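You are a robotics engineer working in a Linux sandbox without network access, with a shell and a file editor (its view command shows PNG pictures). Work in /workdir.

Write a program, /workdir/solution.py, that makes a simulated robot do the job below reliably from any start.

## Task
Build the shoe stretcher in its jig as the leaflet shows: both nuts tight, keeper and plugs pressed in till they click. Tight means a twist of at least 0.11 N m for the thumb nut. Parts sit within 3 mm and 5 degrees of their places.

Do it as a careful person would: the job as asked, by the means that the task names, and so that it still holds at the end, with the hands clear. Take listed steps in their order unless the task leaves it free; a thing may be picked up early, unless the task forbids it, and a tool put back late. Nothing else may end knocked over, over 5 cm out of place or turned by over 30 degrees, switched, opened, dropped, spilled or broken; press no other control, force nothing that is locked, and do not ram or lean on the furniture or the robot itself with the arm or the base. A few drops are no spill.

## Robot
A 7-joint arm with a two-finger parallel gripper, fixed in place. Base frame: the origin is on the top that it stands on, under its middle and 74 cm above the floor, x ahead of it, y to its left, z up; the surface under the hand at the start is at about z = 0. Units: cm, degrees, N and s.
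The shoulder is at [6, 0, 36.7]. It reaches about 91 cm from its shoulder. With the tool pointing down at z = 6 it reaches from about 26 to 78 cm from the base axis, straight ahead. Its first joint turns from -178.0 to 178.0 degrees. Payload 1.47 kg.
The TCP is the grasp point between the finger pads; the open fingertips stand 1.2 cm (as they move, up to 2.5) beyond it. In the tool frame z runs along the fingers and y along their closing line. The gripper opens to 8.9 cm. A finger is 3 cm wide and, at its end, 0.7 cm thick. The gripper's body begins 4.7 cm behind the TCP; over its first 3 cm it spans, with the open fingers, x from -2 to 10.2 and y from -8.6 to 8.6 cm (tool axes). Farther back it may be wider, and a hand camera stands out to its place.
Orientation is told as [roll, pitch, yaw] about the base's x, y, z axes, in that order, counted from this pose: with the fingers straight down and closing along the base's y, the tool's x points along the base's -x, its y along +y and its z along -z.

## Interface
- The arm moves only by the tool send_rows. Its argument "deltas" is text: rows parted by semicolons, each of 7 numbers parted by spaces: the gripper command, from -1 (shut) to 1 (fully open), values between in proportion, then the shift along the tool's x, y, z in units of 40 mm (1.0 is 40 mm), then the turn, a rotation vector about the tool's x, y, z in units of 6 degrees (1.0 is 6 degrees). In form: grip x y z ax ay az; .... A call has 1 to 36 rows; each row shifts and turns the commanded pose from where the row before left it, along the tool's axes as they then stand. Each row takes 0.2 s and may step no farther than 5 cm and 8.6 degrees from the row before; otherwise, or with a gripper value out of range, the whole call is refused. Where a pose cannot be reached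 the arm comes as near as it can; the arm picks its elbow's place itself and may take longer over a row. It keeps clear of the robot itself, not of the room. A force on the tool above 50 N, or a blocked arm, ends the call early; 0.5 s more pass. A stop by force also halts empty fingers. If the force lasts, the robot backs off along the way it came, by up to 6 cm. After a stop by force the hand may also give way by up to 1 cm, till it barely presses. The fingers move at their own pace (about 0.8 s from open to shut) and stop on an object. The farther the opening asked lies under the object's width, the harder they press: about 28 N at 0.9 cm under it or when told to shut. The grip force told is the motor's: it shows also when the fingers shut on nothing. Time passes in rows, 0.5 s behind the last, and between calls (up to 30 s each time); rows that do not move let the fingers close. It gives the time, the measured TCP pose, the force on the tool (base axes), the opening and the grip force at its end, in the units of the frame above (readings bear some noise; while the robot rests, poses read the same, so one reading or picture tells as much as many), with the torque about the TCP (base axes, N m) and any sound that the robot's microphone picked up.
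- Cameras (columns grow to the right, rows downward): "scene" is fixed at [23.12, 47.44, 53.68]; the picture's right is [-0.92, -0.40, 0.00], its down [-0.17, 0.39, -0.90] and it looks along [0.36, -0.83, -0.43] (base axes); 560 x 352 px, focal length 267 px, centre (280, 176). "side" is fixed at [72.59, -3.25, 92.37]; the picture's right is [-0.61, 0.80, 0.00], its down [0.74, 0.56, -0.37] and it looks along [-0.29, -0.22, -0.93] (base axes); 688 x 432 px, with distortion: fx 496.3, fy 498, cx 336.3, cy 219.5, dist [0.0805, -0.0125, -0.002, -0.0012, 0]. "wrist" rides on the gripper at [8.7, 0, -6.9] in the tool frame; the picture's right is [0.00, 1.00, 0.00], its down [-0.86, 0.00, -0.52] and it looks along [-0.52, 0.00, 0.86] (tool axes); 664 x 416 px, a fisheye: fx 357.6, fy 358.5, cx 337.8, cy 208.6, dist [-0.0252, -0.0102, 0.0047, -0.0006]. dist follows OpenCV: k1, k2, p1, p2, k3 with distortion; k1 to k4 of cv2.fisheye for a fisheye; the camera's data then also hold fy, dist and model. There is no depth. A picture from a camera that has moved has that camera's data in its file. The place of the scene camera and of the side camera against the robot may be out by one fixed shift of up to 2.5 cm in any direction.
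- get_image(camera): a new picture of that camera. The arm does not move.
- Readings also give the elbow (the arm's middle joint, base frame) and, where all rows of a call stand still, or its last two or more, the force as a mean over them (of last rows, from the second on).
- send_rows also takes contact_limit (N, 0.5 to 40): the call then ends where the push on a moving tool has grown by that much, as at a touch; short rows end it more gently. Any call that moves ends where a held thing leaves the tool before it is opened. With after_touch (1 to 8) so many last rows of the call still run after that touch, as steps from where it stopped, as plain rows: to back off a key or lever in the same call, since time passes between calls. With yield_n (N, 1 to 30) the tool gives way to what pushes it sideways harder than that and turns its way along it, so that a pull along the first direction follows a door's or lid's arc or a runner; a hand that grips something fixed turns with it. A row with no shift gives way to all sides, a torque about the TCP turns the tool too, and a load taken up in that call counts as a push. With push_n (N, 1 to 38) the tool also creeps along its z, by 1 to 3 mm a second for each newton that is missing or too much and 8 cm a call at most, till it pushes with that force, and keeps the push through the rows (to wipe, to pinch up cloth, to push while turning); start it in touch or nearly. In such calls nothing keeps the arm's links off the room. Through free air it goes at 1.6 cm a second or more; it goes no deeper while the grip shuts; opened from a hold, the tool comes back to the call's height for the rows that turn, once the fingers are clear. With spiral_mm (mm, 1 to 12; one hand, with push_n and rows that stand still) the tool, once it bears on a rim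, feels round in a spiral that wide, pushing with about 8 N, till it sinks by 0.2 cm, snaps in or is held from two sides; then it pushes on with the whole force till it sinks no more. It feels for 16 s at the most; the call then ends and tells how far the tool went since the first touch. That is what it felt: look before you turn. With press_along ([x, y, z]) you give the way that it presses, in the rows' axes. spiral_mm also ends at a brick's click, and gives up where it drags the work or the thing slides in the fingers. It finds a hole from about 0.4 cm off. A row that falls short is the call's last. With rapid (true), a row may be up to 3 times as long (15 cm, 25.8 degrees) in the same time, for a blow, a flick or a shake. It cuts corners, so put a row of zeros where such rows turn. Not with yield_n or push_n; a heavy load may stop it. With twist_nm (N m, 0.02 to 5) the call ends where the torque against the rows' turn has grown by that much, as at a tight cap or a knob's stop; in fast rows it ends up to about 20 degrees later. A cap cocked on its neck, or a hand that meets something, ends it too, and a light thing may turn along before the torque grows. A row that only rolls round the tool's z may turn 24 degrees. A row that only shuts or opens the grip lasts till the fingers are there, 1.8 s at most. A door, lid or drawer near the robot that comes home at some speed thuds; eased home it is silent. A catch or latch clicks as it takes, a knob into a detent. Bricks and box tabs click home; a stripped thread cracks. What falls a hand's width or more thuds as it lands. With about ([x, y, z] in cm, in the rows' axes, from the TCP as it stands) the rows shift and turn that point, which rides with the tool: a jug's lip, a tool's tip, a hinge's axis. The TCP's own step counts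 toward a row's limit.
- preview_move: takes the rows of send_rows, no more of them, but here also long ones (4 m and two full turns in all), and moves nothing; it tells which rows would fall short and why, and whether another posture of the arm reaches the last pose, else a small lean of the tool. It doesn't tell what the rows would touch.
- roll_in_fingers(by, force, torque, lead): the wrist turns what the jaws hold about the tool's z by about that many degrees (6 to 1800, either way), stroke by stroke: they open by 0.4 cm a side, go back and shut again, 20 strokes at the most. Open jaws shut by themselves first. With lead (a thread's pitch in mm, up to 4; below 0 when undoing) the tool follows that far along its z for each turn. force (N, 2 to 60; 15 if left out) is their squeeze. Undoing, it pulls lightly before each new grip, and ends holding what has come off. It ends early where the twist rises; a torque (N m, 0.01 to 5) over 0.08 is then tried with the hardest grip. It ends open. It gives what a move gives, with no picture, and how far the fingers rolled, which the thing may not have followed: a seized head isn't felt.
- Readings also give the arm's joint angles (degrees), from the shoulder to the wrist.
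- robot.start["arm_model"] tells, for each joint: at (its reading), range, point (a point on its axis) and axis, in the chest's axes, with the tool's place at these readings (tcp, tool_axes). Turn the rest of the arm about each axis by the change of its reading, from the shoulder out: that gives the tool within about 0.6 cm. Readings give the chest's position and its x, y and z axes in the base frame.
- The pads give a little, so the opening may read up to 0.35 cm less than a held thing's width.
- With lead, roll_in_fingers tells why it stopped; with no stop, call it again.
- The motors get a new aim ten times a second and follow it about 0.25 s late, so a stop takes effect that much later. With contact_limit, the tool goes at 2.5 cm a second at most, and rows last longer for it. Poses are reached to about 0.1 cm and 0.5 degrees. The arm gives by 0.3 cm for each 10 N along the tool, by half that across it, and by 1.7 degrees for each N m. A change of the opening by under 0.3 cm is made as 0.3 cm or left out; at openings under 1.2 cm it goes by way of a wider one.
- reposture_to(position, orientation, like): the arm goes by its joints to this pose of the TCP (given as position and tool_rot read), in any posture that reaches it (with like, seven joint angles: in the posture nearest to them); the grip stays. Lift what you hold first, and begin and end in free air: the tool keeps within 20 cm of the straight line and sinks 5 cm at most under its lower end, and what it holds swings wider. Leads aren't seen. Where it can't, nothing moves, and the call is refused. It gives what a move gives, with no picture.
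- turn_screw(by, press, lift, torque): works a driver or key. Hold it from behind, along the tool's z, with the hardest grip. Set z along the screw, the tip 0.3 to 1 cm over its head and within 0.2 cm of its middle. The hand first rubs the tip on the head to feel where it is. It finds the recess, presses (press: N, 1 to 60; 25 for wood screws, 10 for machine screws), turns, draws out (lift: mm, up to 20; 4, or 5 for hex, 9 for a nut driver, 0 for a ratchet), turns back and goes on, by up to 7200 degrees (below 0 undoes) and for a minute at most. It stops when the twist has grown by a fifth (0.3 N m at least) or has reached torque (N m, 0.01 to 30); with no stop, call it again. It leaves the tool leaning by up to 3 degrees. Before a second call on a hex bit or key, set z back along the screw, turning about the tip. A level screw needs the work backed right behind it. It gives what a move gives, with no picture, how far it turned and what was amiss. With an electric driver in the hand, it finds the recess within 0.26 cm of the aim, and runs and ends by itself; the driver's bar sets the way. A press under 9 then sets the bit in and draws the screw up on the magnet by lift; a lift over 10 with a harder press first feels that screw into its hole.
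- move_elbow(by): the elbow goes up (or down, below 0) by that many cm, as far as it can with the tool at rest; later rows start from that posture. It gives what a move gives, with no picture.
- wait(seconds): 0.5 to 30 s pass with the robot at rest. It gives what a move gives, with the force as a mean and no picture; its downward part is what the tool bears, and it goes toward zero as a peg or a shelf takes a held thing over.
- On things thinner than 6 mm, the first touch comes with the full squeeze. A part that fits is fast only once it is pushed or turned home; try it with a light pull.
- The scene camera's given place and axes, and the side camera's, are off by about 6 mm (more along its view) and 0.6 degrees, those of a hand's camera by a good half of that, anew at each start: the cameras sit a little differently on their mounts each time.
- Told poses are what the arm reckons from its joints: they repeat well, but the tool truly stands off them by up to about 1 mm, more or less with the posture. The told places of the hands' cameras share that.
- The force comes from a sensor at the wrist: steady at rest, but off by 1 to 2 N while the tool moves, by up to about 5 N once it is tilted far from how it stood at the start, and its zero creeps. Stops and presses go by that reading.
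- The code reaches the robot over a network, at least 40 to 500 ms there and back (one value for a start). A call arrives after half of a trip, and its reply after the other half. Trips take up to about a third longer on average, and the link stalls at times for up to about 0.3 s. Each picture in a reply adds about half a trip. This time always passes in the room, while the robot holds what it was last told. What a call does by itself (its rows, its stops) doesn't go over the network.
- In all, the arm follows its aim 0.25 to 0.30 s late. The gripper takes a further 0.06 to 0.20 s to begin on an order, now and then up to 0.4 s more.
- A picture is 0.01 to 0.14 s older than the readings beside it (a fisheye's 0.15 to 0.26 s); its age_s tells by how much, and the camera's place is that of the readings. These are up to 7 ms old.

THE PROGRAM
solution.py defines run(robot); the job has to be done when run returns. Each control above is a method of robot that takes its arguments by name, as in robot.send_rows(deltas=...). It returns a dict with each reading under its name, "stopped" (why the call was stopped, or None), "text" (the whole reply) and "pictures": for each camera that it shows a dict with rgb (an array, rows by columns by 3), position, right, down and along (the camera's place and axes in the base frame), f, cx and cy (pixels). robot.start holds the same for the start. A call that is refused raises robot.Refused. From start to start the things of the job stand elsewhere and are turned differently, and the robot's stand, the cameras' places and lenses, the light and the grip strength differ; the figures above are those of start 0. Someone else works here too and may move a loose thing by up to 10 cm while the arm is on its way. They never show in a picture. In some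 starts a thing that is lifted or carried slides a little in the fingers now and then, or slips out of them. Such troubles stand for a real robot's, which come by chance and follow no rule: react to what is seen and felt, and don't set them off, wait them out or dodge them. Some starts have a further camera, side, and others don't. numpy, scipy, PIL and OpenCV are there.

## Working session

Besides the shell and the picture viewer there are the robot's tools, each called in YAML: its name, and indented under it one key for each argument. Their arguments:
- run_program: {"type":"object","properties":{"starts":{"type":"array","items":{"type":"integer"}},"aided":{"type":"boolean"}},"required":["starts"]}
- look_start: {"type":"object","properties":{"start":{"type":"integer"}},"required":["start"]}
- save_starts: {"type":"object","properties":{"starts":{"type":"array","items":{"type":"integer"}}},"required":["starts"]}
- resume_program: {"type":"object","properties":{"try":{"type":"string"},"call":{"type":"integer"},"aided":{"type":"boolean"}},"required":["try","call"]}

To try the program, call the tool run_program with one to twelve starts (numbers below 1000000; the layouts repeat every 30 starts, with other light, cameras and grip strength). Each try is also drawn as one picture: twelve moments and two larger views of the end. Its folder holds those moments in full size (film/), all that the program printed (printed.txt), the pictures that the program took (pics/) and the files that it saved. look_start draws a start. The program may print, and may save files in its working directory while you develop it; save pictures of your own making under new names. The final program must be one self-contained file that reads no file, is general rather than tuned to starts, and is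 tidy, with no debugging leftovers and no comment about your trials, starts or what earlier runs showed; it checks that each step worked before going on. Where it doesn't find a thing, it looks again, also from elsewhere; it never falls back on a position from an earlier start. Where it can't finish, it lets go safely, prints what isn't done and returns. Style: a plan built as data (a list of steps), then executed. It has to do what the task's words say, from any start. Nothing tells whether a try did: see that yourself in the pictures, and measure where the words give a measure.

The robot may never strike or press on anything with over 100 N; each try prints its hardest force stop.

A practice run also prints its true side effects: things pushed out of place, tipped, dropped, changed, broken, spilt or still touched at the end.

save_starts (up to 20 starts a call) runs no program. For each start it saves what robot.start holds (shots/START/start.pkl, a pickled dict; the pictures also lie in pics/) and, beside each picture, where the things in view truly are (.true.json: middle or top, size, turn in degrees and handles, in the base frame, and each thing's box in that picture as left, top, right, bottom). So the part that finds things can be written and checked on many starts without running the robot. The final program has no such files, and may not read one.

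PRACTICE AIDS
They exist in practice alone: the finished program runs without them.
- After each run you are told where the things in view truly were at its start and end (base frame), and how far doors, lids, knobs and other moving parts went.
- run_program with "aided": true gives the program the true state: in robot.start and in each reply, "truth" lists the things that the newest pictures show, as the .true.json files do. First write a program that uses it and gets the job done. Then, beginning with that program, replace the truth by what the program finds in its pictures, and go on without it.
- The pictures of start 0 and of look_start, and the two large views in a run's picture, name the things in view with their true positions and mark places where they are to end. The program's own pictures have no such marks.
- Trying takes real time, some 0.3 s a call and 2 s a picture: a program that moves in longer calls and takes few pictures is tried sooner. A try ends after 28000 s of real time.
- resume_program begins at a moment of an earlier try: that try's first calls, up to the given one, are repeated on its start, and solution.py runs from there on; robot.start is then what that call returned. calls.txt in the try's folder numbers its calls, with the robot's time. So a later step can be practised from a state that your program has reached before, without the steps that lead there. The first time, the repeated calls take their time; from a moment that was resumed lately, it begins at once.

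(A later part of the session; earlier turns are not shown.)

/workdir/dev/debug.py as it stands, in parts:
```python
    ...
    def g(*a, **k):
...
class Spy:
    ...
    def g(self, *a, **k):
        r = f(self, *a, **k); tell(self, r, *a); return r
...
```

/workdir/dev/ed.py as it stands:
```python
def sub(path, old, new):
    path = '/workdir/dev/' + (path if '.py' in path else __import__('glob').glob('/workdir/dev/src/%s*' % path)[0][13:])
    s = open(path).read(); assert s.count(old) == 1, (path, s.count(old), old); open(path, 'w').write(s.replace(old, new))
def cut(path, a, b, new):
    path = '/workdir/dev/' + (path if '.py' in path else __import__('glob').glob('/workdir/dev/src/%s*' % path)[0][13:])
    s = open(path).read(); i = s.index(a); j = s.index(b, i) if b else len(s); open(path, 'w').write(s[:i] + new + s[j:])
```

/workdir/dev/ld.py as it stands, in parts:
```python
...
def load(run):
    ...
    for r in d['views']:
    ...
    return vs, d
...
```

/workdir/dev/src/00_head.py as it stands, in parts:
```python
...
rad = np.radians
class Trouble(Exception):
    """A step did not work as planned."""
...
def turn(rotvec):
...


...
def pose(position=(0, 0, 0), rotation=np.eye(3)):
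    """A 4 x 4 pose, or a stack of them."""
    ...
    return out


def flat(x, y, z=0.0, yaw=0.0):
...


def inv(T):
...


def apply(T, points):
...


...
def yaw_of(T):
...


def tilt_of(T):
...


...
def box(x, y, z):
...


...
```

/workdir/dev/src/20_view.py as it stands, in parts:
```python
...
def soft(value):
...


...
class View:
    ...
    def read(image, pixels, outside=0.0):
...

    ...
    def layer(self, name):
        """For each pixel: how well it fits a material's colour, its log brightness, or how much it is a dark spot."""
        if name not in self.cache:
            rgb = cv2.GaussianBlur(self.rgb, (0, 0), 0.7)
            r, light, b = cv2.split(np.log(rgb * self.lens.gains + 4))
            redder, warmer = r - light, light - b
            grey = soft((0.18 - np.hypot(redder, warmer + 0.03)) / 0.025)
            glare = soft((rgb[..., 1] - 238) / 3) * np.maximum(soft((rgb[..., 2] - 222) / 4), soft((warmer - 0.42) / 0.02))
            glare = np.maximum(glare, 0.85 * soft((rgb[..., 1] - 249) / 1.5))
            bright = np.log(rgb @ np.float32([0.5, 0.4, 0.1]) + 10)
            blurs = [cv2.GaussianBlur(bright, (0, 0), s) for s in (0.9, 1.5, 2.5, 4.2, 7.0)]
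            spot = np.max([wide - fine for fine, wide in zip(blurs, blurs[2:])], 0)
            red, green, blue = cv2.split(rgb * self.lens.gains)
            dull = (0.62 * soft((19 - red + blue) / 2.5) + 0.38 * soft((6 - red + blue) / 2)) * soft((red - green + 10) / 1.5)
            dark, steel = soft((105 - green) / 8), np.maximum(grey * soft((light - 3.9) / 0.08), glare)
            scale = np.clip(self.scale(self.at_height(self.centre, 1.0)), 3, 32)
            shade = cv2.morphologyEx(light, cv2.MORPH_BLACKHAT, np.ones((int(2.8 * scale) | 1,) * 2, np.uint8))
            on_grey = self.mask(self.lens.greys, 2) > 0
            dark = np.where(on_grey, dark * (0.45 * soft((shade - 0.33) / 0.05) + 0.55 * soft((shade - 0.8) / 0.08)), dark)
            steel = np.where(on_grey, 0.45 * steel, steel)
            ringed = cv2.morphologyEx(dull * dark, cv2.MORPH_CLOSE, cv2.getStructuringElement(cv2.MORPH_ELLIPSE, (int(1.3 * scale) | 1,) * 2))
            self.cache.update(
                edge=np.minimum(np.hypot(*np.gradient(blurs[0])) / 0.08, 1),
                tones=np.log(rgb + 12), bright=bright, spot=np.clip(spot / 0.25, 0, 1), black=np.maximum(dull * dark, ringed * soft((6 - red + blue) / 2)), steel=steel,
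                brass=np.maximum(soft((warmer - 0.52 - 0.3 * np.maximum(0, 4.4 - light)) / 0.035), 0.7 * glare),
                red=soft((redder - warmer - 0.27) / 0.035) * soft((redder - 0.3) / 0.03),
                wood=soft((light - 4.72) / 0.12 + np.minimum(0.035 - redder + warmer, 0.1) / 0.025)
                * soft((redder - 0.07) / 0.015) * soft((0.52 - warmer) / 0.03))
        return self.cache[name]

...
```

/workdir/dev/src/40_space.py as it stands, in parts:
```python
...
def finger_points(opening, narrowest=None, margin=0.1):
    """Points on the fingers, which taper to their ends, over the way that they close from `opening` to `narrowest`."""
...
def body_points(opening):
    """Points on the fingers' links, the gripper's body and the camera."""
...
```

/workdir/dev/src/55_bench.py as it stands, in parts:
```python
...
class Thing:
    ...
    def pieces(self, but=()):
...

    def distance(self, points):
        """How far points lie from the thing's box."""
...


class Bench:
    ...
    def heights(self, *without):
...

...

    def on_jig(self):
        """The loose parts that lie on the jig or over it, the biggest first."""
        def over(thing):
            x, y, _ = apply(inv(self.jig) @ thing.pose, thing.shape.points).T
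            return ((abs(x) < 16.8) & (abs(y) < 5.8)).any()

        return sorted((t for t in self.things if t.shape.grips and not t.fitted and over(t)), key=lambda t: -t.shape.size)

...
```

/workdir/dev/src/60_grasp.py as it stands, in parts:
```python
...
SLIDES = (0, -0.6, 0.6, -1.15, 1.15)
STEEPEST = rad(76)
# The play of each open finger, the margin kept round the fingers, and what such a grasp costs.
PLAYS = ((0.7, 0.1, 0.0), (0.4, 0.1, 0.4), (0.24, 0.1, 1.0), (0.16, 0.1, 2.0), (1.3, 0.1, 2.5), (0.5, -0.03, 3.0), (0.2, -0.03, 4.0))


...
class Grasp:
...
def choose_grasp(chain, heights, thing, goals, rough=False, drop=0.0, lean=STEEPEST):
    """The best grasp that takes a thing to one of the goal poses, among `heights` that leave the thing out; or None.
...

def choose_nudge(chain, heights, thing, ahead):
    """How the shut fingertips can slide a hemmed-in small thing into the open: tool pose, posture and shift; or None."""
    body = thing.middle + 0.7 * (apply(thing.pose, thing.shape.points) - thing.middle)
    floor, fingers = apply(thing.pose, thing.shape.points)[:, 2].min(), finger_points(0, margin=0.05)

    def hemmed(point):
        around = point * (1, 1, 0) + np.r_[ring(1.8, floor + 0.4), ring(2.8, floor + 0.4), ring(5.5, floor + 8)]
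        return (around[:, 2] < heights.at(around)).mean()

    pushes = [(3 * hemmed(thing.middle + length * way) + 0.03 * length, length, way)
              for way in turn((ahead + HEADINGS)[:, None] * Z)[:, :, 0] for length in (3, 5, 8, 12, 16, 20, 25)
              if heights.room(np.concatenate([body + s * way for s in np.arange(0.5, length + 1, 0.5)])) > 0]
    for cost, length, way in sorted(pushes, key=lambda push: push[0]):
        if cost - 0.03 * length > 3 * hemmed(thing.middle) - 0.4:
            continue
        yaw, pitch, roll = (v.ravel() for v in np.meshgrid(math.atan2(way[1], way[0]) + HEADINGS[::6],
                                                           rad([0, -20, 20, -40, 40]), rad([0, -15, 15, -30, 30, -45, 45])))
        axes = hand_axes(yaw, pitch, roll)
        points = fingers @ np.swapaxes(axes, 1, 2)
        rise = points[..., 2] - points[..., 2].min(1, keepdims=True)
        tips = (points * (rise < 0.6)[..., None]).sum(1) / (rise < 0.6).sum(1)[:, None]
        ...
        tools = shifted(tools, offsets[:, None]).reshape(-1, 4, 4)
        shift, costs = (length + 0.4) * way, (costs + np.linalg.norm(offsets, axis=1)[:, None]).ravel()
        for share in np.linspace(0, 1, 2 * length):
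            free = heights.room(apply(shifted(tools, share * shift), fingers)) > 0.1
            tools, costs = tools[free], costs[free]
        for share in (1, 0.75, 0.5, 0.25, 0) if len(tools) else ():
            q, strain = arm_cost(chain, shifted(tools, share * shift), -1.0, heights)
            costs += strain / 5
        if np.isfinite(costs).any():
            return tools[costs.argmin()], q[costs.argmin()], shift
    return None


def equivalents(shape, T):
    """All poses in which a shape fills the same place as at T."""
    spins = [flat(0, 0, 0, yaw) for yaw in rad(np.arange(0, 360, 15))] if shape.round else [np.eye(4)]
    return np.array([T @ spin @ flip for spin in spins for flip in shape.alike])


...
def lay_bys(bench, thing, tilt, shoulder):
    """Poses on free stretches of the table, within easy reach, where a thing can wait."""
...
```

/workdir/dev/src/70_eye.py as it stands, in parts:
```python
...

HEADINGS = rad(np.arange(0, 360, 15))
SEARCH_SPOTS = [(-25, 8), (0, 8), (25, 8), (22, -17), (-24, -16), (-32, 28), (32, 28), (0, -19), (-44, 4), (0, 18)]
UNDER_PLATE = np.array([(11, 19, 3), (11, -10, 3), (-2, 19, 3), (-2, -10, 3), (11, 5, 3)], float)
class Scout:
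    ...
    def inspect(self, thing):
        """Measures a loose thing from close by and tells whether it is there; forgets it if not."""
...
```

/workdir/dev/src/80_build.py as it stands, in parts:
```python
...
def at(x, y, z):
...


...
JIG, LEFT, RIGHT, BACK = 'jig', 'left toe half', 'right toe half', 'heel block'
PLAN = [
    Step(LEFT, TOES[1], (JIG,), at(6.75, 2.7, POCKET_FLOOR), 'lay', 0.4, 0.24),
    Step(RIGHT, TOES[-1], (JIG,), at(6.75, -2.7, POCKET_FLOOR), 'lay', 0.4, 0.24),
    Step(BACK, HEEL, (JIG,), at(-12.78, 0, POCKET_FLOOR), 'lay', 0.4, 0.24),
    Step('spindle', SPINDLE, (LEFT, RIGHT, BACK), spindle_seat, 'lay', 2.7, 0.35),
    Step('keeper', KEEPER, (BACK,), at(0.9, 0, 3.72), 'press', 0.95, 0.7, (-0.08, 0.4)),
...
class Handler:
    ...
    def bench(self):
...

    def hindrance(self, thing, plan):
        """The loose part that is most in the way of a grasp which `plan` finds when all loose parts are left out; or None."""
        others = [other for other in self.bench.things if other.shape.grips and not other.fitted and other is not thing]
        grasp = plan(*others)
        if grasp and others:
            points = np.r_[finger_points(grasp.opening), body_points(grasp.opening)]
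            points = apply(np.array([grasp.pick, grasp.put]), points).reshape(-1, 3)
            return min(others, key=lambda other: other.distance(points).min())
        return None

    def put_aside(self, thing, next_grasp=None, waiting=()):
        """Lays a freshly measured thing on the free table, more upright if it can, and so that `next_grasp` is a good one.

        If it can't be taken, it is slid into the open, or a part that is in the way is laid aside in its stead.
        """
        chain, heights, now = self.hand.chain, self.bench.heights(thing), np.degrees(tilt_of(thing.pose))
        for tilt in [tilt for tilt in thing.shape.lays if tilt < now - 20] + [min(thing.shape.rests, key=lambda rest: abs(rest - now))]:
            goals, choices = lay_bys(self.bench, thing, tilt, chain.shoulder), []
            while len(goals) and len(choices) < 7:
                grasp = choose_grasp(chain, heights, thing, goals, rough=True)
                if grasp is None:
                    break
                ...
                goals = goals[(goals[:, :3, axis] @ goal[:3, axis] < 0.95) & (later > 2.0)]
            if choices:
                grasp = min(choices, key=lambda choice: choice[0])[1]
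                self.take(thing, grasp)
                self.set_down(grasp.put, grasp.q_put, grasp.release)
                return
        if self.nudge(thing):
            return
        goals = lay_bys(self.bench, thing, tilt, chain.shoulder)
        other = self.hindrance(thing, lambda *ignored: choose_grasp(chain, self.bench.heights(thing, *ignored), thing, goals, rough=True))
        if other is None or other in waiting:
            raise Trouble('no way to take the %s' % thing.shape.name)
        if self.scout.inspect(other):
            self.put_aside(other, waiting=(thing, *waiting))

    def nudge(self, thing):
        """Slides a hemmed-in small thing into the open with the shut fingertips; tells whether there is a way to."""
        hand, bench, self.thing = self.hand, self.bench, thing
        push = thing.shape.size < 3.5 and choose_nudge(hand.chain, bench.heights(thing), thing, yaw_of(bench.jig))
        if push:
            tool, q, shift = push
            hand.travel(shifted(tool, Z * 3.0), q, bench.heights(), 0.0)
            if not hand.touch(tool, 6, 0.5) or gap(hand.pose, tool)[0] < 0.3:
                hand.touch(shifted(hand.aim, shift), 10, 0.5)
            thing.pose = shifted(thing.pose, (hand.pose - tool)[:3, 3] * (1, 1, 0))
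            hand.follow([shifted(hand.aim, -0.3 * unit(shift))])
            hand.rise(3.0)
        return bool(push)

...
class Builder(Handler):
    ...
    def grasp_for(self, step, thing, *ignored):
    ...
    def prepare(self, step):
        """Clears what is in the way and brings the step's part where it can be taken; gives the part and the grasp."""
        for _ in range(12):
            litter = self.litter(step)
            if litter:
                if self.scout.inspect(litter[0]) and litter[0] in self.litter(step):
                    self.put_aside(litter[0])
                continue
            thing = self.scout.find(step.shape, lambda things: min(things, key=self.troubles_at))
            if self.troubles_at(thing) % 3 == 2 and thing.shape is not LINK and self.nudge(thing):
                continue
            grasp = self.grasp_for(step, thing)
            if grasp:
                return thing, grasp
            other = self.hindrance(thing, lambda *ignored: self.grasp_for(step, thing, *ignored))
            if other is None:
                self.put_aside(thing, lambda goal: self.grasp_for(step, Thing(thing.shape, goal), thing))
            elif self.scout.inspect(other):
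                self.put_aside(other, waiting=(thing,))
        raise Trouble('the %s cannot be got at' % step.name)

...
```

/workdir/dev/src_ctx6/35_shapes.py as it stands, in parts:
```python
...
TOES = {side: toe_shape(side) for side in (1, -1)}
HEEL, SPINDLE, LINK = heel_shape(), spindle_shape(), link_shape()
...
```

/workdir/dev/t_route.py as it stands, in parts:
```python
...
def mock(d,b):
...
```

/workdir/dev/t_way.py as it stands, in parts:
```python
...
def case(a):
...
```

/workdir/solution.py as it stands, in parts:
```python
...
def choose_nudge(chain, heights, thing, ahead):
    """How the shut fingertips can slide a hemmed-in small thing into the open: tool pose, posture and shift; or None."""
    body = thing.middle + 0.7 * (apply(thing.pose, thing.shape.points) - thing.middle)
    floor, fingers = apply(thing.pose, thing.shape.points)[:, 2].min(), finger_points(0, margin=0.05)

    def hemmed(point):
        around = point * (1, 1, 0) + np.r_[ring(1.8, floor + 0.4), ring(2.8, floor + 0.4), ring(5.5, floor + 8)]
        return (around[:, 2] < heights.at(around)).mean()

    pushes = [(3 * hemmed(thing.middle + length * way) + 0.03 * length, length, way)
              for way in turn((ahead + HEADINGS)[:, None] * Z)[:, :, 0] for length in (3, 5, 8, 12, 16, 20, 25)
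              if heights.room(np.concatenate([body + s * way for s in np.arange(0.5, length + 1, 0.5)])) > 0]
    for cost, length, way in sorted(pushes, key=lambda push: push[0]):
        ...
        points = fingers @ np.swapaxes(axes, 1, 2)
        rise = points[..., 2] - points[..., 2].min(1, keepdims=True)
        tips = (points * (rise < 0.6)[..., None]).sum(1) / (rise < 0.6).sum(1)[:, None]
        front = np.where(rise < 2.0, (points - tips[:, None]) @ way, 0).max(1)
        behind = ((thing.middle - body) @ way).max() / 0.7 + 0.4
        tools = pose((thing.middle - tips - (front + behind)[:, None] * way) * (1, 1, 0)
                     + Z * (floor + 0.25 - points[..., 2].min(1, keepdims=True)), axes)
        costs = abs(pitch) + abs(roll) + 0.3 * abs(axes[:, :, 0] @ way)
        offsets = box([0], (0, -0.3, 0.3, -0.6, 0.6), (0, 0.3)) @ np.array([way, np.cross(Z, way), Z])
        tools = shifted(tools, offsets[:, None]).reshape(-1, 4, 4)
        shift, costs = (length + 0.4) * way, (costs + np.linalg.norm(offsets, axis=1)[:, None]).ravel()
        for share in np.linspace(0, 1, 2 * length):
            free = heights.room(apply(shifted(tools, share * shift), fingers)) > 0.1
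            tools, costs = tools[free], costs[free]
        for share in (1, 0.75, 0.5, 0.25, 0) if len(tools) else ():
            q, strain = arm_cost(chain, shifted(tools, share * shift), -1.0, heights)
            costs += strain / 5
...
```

View /workdir/dev/o.png

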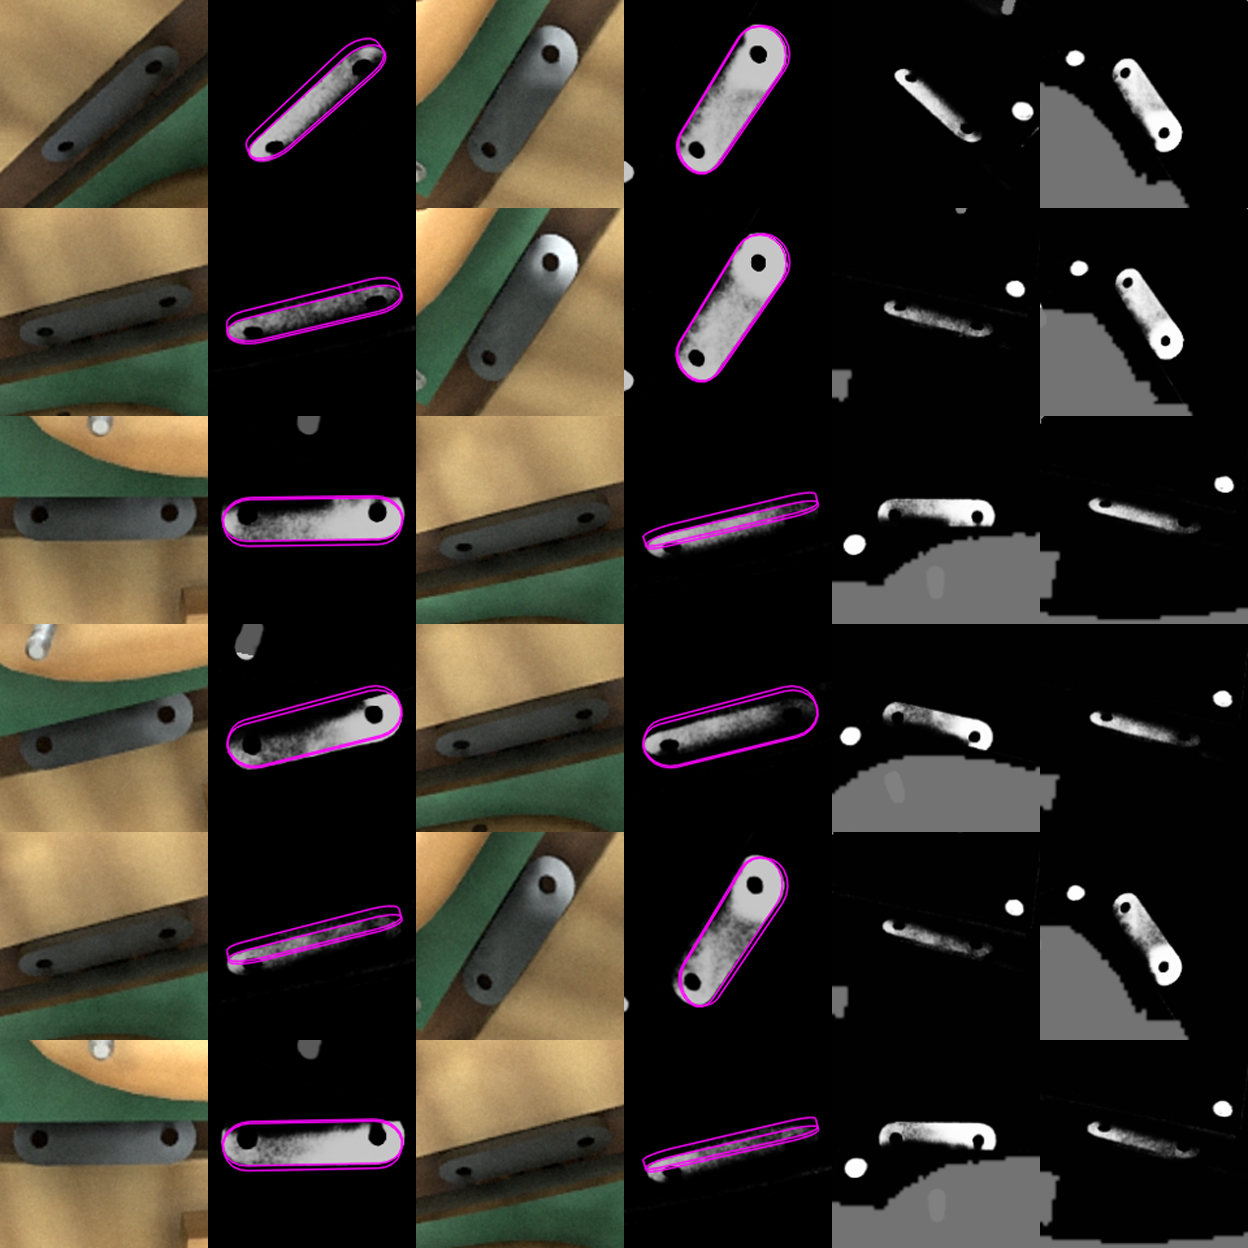

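```bash
cd /workdir/dev; export OMP_NUM_THREADS=1; cat t_insp.py; cat > e.py <<'E'
from ed import *
sub('20', '''            dark, steel = soft((105 - green) / 8), np.maximum(grey * soft((light - 3.9) / 0.08), glare)
''', '''            dark = soft((105 - green) / 8)
            steel = np.maximum(grey * (0.75 * soft((light - 3.55) / 0.06) + 0.25 * soft((light - 3.9) / 0.08)), glare)
''')
sub('20', "np.hypot(redder, warmer + 0.03)) / 0.025)", "np.hypot(redder, warmer + 0.03)) / 0.025)")
E
python e.py; timeout 900 python t_cand.py 024_start22,72 024_start22,77 024_start22,80 024_start22,104 024_start22,111 024_start22,114 2>&1 | awk '/^024/{n=0} n++<3'
```

```text
# t_insp.py RUNGLOB... : replays the close looks at small things against the truth
exec(open('/workdir/dev/ld.py').read())
from multiprocessing import Pool
NAMES={'plug':'bunion plug','thumb nut':'thumb nut','keeper':'brass keeper','toe link':'toe link'}
def one(run):
    vs,d=reload(run); out=[]; seen=set()
    for e in d['events']:
        if e['name']!='inspect': continue
        b,me=rebench(d,e); k=e['view']
        if me is None or me.shape.name not in NAMES or k+2>len(vs): continue
        views=vs[k:k+2]; T=[t for v in views for t in v.raw['truth'] or [] if t['name'] in NAMES.values() and np.linalg.norm((me.middle-t['centre'])[:2])<1.8 and SHAPES[[n for n in NAMES if NAMES[n]==t['name']][0]].colour==me.shape.colour]
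        if T and any(x.fitted and np.linalg.norm(x.middle-T[0]['centre'])<.8 for x in b.things): T=[]
        key=(tuple(T[0]['centre']) if T else tuple(me.middle.round(-1)),tuple(views[0].eye.round(-1)))
        if key in seen: continue
        seen.add(key); sh,P,ok=close_look(b,me,views)
        if not T: out.append((run,k,'false' if ok else 'none',0,0,'%s %s'%(sh.name,apply(inv(b.jig)@P,sh.centre).round(1)) if ok else '')); continue
        t=T[0]
        if not ok: out.append((run,k,'missed',0,0,'%s t%d'%(t['name'],t['tilt']))); continue
        c=apply(P,(sh.points.min(0)+sh.points.max(0))/2); tl=np.degrees(tilt_of(P)); dt=abs(tl-t['tilt'])
        if sh is NUT or sh is LINK: dt=min(dt,abs(180-tl-t['tilt']))
        dp=np.linalg.norm(c-t['centre']); bad=NAMES.get(sh.name)!=t['name'] or dt>14 or dp>.35
        out.append((run,k,'bad' if bad else 'ok',dp,dt,'%s t%d true %s t%d d%s'%(sh.name,tl,t['name'],t['tilt'],(c-t['centre']).round(2))))
    return out
def close_look(b,me,views):
    s=Scout.__new__(Scout); s.bench=b; s.pictures=lambda *a:views; b.notice_small=lambda *a,**k:None; s.dismissed=[]
    ok=s.inspect(me); return me.shape,me.pose,ok
runs=sorted(os.path.basename(os.path.dirname(p)) for g in sys.argv[1:] for p in glob.glob(f'/workdir/runs/{g}*/data.pkl'))
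R=[x for o in Pool(2).map(one,runs,1) for x in o]
for r in R:
    if r[2] not in('ok','none'): print(r[0],r[1],r[2],r[5])
from collections import Counter
print(Counter(r[2] for r in R),'mean dp %.3f dt %.1f'%tuple(np.mean([r[3:5] for r in R if r[2]=='ok'],0)))
024_start22,72
  7.45 toe link tilt 31 at [12.3   7.29  0.55] agreed 0.92 coarse 2.57 sharp 5.29 cont 6.26 unsup 0.00 rest 0
  7.31 toe link tilt 32 at [12.29  7.29  0.54] agreed 0.93 coarse 4.58 sharp 5.35 cont 5.65 unsup -0.01 rest 0
024_start22,77
  6.68 toe link tilt 31 at [12.29  7.3   0.54] agreed 0.89 coarse 3.72 sharp 4.44 cont 6.59 unsup -0.00 rest 0
  6.06 toe link tilt 32 at [12.3   7.31  0.51] agreed 0.78 coarse 2.17 sharp 4.53 cont 4.53 unsup -0.06 rest 0
024_start22,80
  5.18 toe link tilt 30 at [12.31  7.28  0.5 ] agreed 0.80 coarse 2.46 sharp 2.65 cont 7.68 unsup -0.03 rest 0
  4.43 toe link tilt 93 at [12.33  7.24  0.88] agreed 0.71 coarse 1.70 sharp 3.16 cont 3.52 unsup 0.00 rest 0
024_start22,104
  4.82 toe link tilt 30 at [12.29  7.26  0.5 ] agreed 0.80 coarse 2.01 sharp 2.38 cont 7.45 unsup -0.03 rest 0
  4.25 toe link tilt 92 at [12.3   7.24  0.91] agreed 0.73 coarse 1.45 sharp 2.86 cont 3.89 unsup 0.00 rest 0
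024_start22,111
  6.17 toe link tilt 31 at [12.31  7.29  0.52] agreed 0.84 coarse 3.25 sharp 3.93 cont 6.70 unsup -0.02 rest 0
  5.11 toe link tilt 33 at [12.31  7.32  0.48] agreed 0.71 coarse 1.89 sharp 4.06 cont 3.15 unsup -0.11 rest 0
024_start22,114
  4.63 toe link tilt 30 at [12.31  7.26  0.49] agreed 0.71 coarse 2.06 sharp 2.24 cont 7.40 unsup -0.04 rest 0
  3.11 toe link tilt 78 at [12.3   7.54  0.59] agreed 0.62 coarse 3.09 sharp 3.29 cont -0.22 unsup -0.31 rest 0
```

View /workdir/dev/o.png

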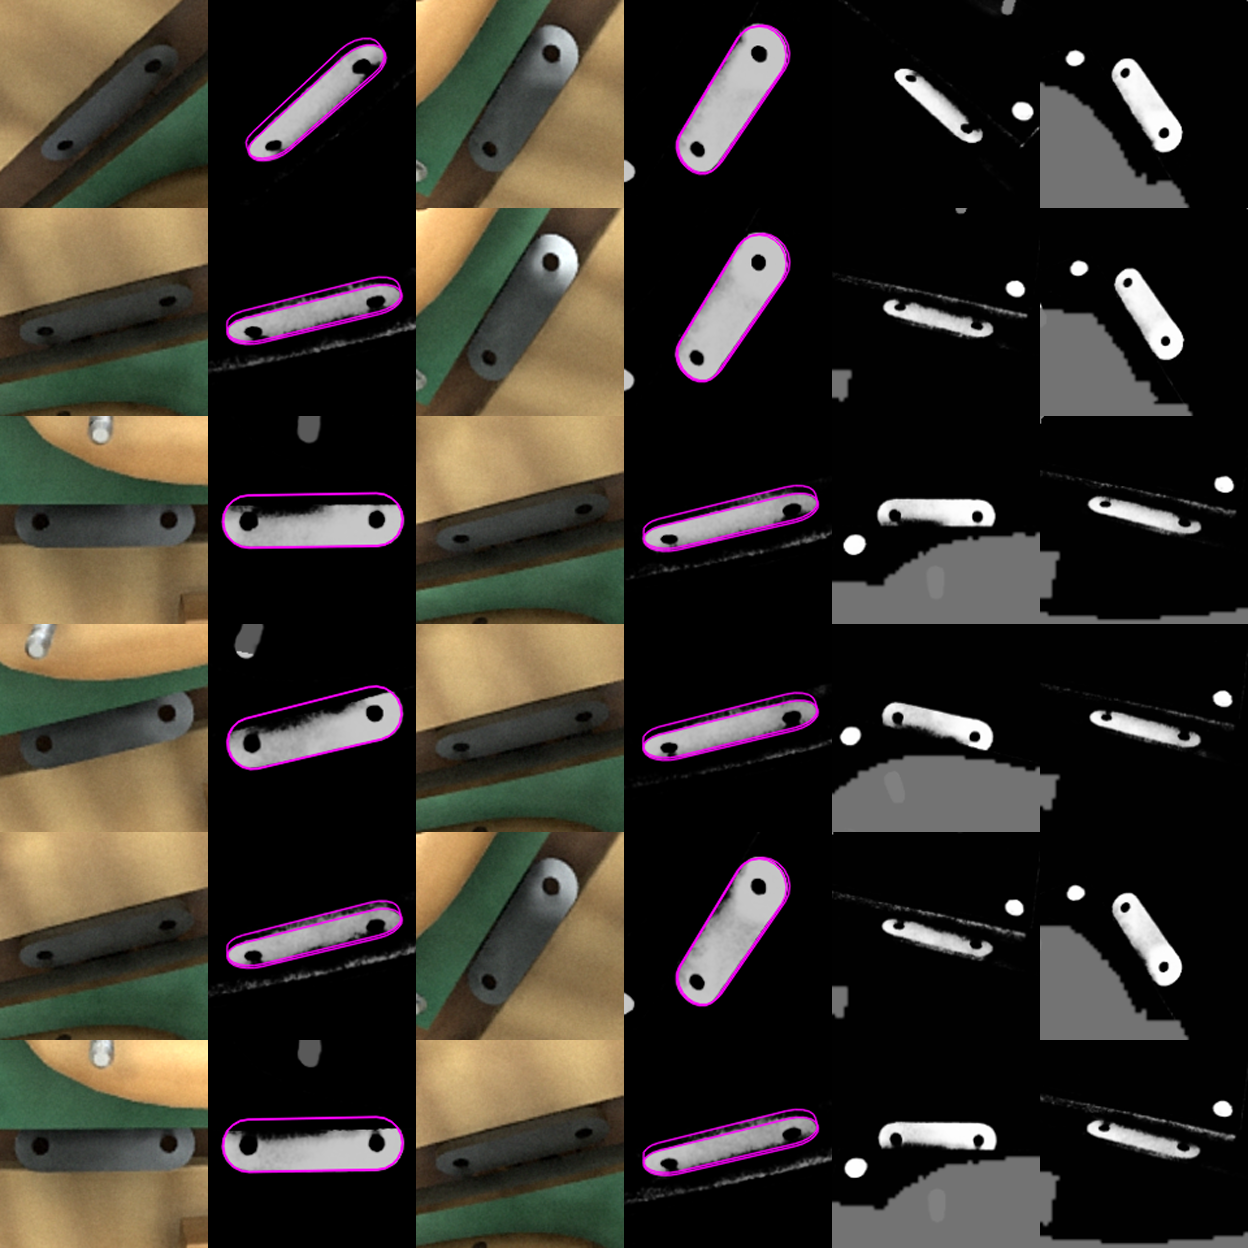

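```bash
cd /workdir/dev; export OMP_NUM_THREADS=1; cat t_hard.py; cat > t_x.py <<'E'
exec(open('/workdir/dev/t_way.py').read().split("if __name__")[0])
exec(open('/workdir/dev/t_route.py').read().split("if __name__")[0].split('\n',2)[2])
b,me,views,chain,d=case('024_start22,72'); B,h=mock(d,b)
for t in b.things:
    if t.fitted: B.fitted[{TOES[1]:LEFT,TOES[-1]:RIGHT,HEEL:BACK}.get(t.shape,t.shape.name)]=t
J=b.jig
def test(tag,T):
    me.pose=T; t=time.time(); g=B.grasp_for(PLAN[5],me); H=b.heights(me)
    g2=choose_grasp(chain,H,me,lay_bys(b,me,0,chain.shoulder),rough=True); n=choose_nudge(chain,H,me,yaw_of(J))
    f=lambda g:g and 'c%.1f w%.1f open %.1f lean %.0f'%(g.cost,g.grip.width,g.opening,180-np.degrees(tilt_of(g.pick)))
    print(tag,'| direct',f(g),'| aside',f(g2),'| nudge',n and (J[:3,:3].T@n[2]).round(1),'%.0fs'%(time.time()-t))
test('as seen',me.pose)
test('flat in gap',J@flat(12.3,7.2,0,np.pi/2)); test('flat in gap -5',J@flat(-5,7.2,0,np.pi/2)); test('table',J@flat(0,-14,0,1))
test('table by jig',J@flat(0,-7,0,np.pi/2)); test('board',J@flat(12,10.5,.8,1.2)); test('jig rim',J@flat(6,5.4,1.6,np.pi/2)); test('jig back',J@flat(-5.5,3.5,1.6,np.pi/2))
test('bridging',J@pose((10,7.5,1.3),turn(X*-0.2)))
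E
timeout 900 python t_x.py
```

```text
# synthetic hard places for small things: is there any way to take them?
exec(open('/workdir/dev/ld.py').read())
from multiprocessing import Pool
from collections import Counter
def built(run):
    vs,d=reload(run); e=[e for e in d['events'] if e['name']=='inspect'][-1]; b,_=rebench(d,e)
    B=Builder.__new__(Builder); B.hand=Hand.__new__(Hand); B.hand.chain=Chain(d['arm']); B.scout=Scout(B.hand); B.scout.bench=b; B.fitted={}; b.things=[]; B.troubled=[]; B.failed=[]
    for s in PLAN[:6]: B.fitted[s.name]=Thing(s.shape,B.seat(s),1,True); b.things.append(B.fitted[s.name])
    return B,b
def cases(run,n,zones=('gap','leaf','end','rail')):
    B,b=built(run); rng=np.random.default_rng(int(run.split('start')[1])); lf=inv(b.jig)@b.leaflet; out=[]
    for zone in zones:
      for _ in range(n):
        sh,tilt=[(NUT,0),(PLUG,0),(PLUG,51),(PLUG,93),(PLUG,180),(NUT,90),(KEEPER,0),(KEEPER,90)][rng.choice(8,p=[.26,.14,.16,.16,.12,.04,.06,.06])]
        for _ in range(300):
            p=dict(gap=[rng.uniform(-16,17),rng.uniform(6.3,8.3),0],leaf=apply(lf,[rng.uniform(-12,20),rng.uniform(-2.4,-.5),0]),end=apply(lf,[rng.uniform(22,26),rng.uniform(0,8),0]),rail=[rng.uniform(-15,27),rng.uniform(9,21.5),.8])[zone]
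            T=b.jig@shifted(resting(sh,tilt,np.array([rng.uniform(0,7)]))[0],p); P=apply(T,sh.points)
            L=apply(inv(b.leaflet),P)
            if (P[:,2]-b.ground.at(P)).min()>-.03 and not ((abs(L[:,0])<21)&(L[:,1]*1.96>L[:,2])).any(): out.append((zone,sh,tilt,T)); break
    return B,b,out
def one(run):
    B,b,C=cases(run,int(sys.argv[1])); out=[]
    for zone,sh,tilt,T in C:
        t=Thing(sh,T); b.things.append(t); t0=time.time(); g=None; how='none'
        step={NUT:PLAN[6],PLUG:PLAN[8],KEEPER:PLAN[4]}[sh]
        if sh is not KEEPER: g=B.grasp_for(step,t); how='direct' if g else how
        if not g:
            B.take=lambda th,gr:setattr(B,'g',gr); B.set_down=lambda *a:None; B.g=None; B.nudge=lambda th:choose_nudge(B.hand.chain,b.heights(th),th,yaw_of(b.jig)) and not setattr(B,'g','nudge')
            try: B.put_aside(t); g=B.g; how='nudge' if g=='nudge' else 'aside'
            except Trouble: pass
        out.append((zone,sh.name,tilt,how,getattr(g,'cost',0),time.time()-t0,run,apply(inv(b.jig),t.middle).round(1))); b.things.remove(t)
    return out
if __name__=='__main__':
    R=[x for o in Pool(2).map(one,['022_start2','022_start7','022_start8','022_start11','021_start0','021_start6'],1) for x in o]
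    for z in ('gap','leaf','end','rail'):
        r=[x for x in R if x[0]==z]; print(z,dict(Counter(x[3] for x in r)),'cost %.1f'%np.mean([x[4] for x in r if x[4]]),'time %.1f max %.1f'%(np.mean([x[5] for x in r]),max(x[5] for x in r)),dict(Counter('%s%d'%(x[1][-3:],x[2]) for x in r if x[3]=='none')))
    for x in R:
        if x[3]=='none': print(x[0],x[1],x[2],x[6],x[7])
as seen | direct None | aside None | nudge None 0s
flat in gap | direct None | aside None | nudge None 0s
flat in gap -5 | direct None | aside None | nudge None 0s
table | direct c1.1 w1.8 open 3.2 lean 0 | aside c1.1 w1.8 open 3.2 lean 0 | nudge None 0s
table by jig | direct None | aside c3.5 w6.2 open 7.6 lean 0 | nudge [20.4  0.   0. ] 1s
board | direct c1.2 w1.8 open 3.2 lean 0 | aside c1.1 w1.8 open 3.2 lean 0 | nudge None 0s
jig rim | direct None | aside c4.7 w6.2 open 7.6 lean 0 | nudge [-12.4   0.    0. ] 1s
jig back | direct c3.6 w1.8 open 2.6 lean 0 | aside c3.5 w1.8 open 2.6 lean 0 | nudge None 0s
bridging | direct c1.0 w1.8 open 3.2 lean 1 | aside c1.2 w1.8 open 3.2 lean 11 | nudge [5.2 1.4 0. ] 0s
```

```bash
cd /workdir/dev; export OMP_NUM_THREADS=1; cat > t_x2.py <<'E'
exec(open('/workdir/dev/t_x.py').read().split("test('as seen'")[0])
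print(apply(inv(J),b.board[:3,3]),np.degrees(yaw_of(inv(J)@b.board)))
H=b.heights(me)
for x in (-10,0,5,12,16,20): print(x,H.at(apply(J,box([x],np.arange(5.5,9.6,.25),[0]))).round(1))
src=open('/workdir/dev/src/60_grasp.py').read(); src=src[src.index('def choose_nudge'):src.index('def equivalents')]
src=src.replace("    for cost, length, way in sorted","    print('hemmed',3*hemmed(thing.middle),[(round(c,2),l,(J[:3,:3].T@w).round(1)) for c,l,w in pushes])\n    for cost, length, way in sorted").replace("        if np.isfinite(costs).any():","        print(length,len(tools),np.isfinite(costs).sum())\n        if np.isfinite(costs).any():")
exec(src); choose_nudge(chain,H,me,yaw_of(J)); me.pose=J@flat(12.3,7.2,0,np.pi/2); choose_nudge(chain,H,me,yaw_of(J))
E
timeout 900 python t_x2.py
```

```text
[ 6.693 14.796 -0.018] 0.756230167791183
-10 [1.6 1.6 1.6 0.  0.  0.  0.  0.  0.  0.  0.8 0.8 0.8 0.8 0.8 0.8 0.8]
0 [1.6 1.6 1.6 0.  0.  0.  0.  0.  0.  0.  0.8 0.8 0.8 0.8 0.8 0.8 0.8]
5 [1.6 1.6 1.6 0.  0.  0.  0.  0.  0.  0.  0.8 0.8 0.8 0.8 0.8 0.8 0.8]
12 [1.6 1.6 1.6 0.  0.  0.  0.  0.  0.  0.  0.  0.8 0.8 0.8 0.8 0.8 0.8]
16 [1.6 1.6 1.6 0.  0.  0.  0.  0.  0.  0.  0.  0.8 0.8 0.8 0.8 0.8 0.8]
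20 [0.  0.  0.  0.  0.  0.  0.  0.  0.  2.  2.  2.  2.  0.8 0.8 0.8 0.8]
hemmed 1.375 [(np.float64(1.4), 3, array([1., 0., 0.])), (np.float64(1.53), 3, array([-1.,  0.,  0.])), (np.float64(1.52), 5, array([-1.,  0.,  0.])), (np.float64(1.62), 8, array([-1.,  0.,  0.])), (np.float64(1.86), 12, array([-1.,  0.,  0.])), (np.float64(1.92), 16, array([-1.,  0.,  0.])), (np.float64(2.04), 20, array([-1.,  0.,  0.]))]
hemmed 1.375 [(np.float64(1.4), 3, array([1., 0., 0.])), (np.float64(1.46), 3, array([-1.,  0.,  0.])), (np.float64(1.52), 5, array([-1.,  0.,  0.])), (np.float64(1.62), 8, array([-1.,  0.,  0.])), (np.float64(1.74), 12, array([-1.,  0.,  0.]))]
```

```bash
cd /workdir/dev; export OMP_NUM_THREADS=1; cat > e.py <<'E'
from ed import *
cut('80', "    def hindrance(self, thing, plan):", "    def put_aside(", "")
sub('80', "or a part that is in the way is laid aside in its stead.", "or its nearest neighbour is laid aside in its stead.")
cut('80', "        goals = lay_bys(self.bench, thing, tilt, chain.shoulder)\n        other =", "    def nudge(", '''        apart = {other: other.distance(np.concatenate(thing.pieces())).min() for other in self.bench.movable(thing, *waiting)}
        if min(apart.values(), default=np.inf) > 16:
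            raise Trouble('no way to take the %s' % thing.shape.name)
        other = min(apart, key=apart.get)
        if self.scout.inspect(other):
            self.put_aside(other, waiting=(thing, *waiting))

''')
cut('80', "            other = self.hindrance(thing,", "        raise Trouble('the %s cannot be got at'", '''            others = self.bench.movable(thing)
            grasp = self.grasp_for(step, thing, *others)
            if grasp:
                points = apply(np.array([grasp.pick, grasp.put]), np.r_[finger_points(grasp.opening), body_points(grasp.opening)])
                other = min(others, key=lambda other: other.distance(points.reshape(-1, 3)).min())
                if self.scout.inspect(other):
                    self.put_aside(other, waiting=(thing,))
            else:
                self.put_aside(thing, lambda goal: self.grasp_for(step, Thing(thing.shape, goal), thing))
''')
sub('55', '''    def on_jig(self):''', '''    def movable(self, *but):
        """The loose parts of this job."""
        return [thing for thing in self.things if thing.shape.grips and not thing.fitted and thing not in but]

    def on_jig(self):''')
sub('55', "sorted((t for t in self.things if t.shape.grips and not t.fitted and over(t)), key", "sorted(filter(over, self.movable()), key")
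sub('60', '''              for way in turn((ahead + HEADINGS)[:, None] * Z)[:, :, 0] for length in (3, 5, 8, 12, 16, 20, 25)
''', '''              for way in turn((ahead + NUDGE_WAYS)[:, None] * Z)[:, :, 0] for length in (3, 5, 8, 12, 16, 20, 25, 32)
''')
sub('60', '''STEEPEST = rad(76)
''', '''STEEPEST = rad(76)
HEADINGS = rad(np.arange(0, 360, 15))
NUDGE_WAYS = np.r_[HEADINGS, rad([end + bias for end in (0, 180) for bias in (-2.5, -1.5, -0.7, 0.7, 1.5, 2.5)])]
''')
sub('70', "HEADINGS = rad(np.arange(0, 360, 15))\n", "")
E
python e.py; timeout 900 python t_x.py; python - <<'E'
exec(open('/workdir/dev/ld.py').read())
o=[]
for p in sorted(glob.glob('/workdir/runs/02[234]*/data.pkl')):
    d=pickle.load(open(p,'rb')); B=inv(d['jig'])@d['board']; o.append('%.1f/%.1f'%(B[1,3]-6.75-6,np.degrees(yaw_of(B))))
print(o)
E
timeout 1500 python t_insp.py '022*' '023*'
```

```text
as seen | direct None | aside None | nudge None 0s
flat in gap | direct None | aside None | nudge [ 8.4 -0.4  0. ] 0s
flat in gap -5 | direct None | aside None | nudge None 0s
table | direct c1.1 w1.8 open 3.2 lean 0 | aside c1.1 w1.8 open 3.2 lean 0 | nudge None 0s
table by jig | direct None | aside c3.5 w6.2 open 7.6 lean 0 | nudge [20.4  0.   0. ] 2s
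board | direct c1.2 w1.8 open 3.2 lean 0 | aside c1.1 w1.8 open 3.2 lean 0 | nudge None 0s
jig rim | direct None | aside c4.7 w6.2 open 7.6 lean 0 | nudge [-8.4  0.4  0. ] 1s
jig back | direct c3.6 w1.8 open 2.6 lean 0 | aside c3.5 w1.8 open 2.6 lean 0 | nudge None 0s
bridging | direct c1.0 w1.8 open 3.2 lean 1 | aside c1.2 w1.8 open 3.2 lean 11 | nudge [5.2 1.4 0. ] 0s
['2.4/-0.1', '2.5/0.1', '2.2/-1.2', '2.4/-0.0', '0.9/-0.7', '2.3/0.4', '2.5/0.0', '2.4/0.2', '1.6/0.3', '2.6/-0.2', '2.5/-0.1', '3.5/0.1', '0.6/-0.7', '1.2/-0.0', '2.5/-0.1', '2.3/0.3', '2.6/-0.2', '2.3/-0.2', '2.0/-1.5', '2.5/-0.0', '3.0/0.7', '2.5/-0.1', '1.8/0.1', '2.6/-2.9', '2.0/0.8', '2.3/-0.3', '2.4/0.1', '3.4/0.2']
022_start2 63 false spacer [37.  12.1  0.7]
022_start8 57 bad plug t142 true bunion plug t96 d[-0.03  0.08  0.19]
022_start8 70 bad plug t63 true bunion plug t93 d[0.15 0.21 0.  ]
023_start3 77 bad plug t50 true bunion plug t151 d[-0.05 -0.11 -0.33]
023_start3 151 bad plug t50 true bunion plug t151 d[ 0.14 -0.24 -0.4 ]
023_start6 104 bad plug t171 true bunion plug t9 d[-0.07 -0.01  0.2 ]
Counter({'ok': 142, 'none': 22, 'bad': 5, 'false': 1}) mean dp 0.082 dt 0.1
```

```bash
cd /workdir/dev; export OMP_NUM_THREADS=1; cat > e.py <<'E'
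from ed import *
sub('60', '''    floor, fingers = apply(thing.pose, thing.shape.points)[:, 2].min(), finger_points(0, margin=0.05)
''', '''    floor, top = np.percentile(apply(thing.pose, thing.shape.points)[:, 2], (0, 100))
    fingers = finger_points(0, margin=0.05)
''')
sub('60', "(0, -0.3, 0.3, -0.6, 0.6), (0, 0.3))", "(0, -0.3, 0.3, -0.6, 0.6), (0, 0.2 * min(top - floor, 1.5)))")
E
python e.py; ./mk; python -m pyflakes ../solution.py | head
```

```text
python3.13: No module named pyflakes
```

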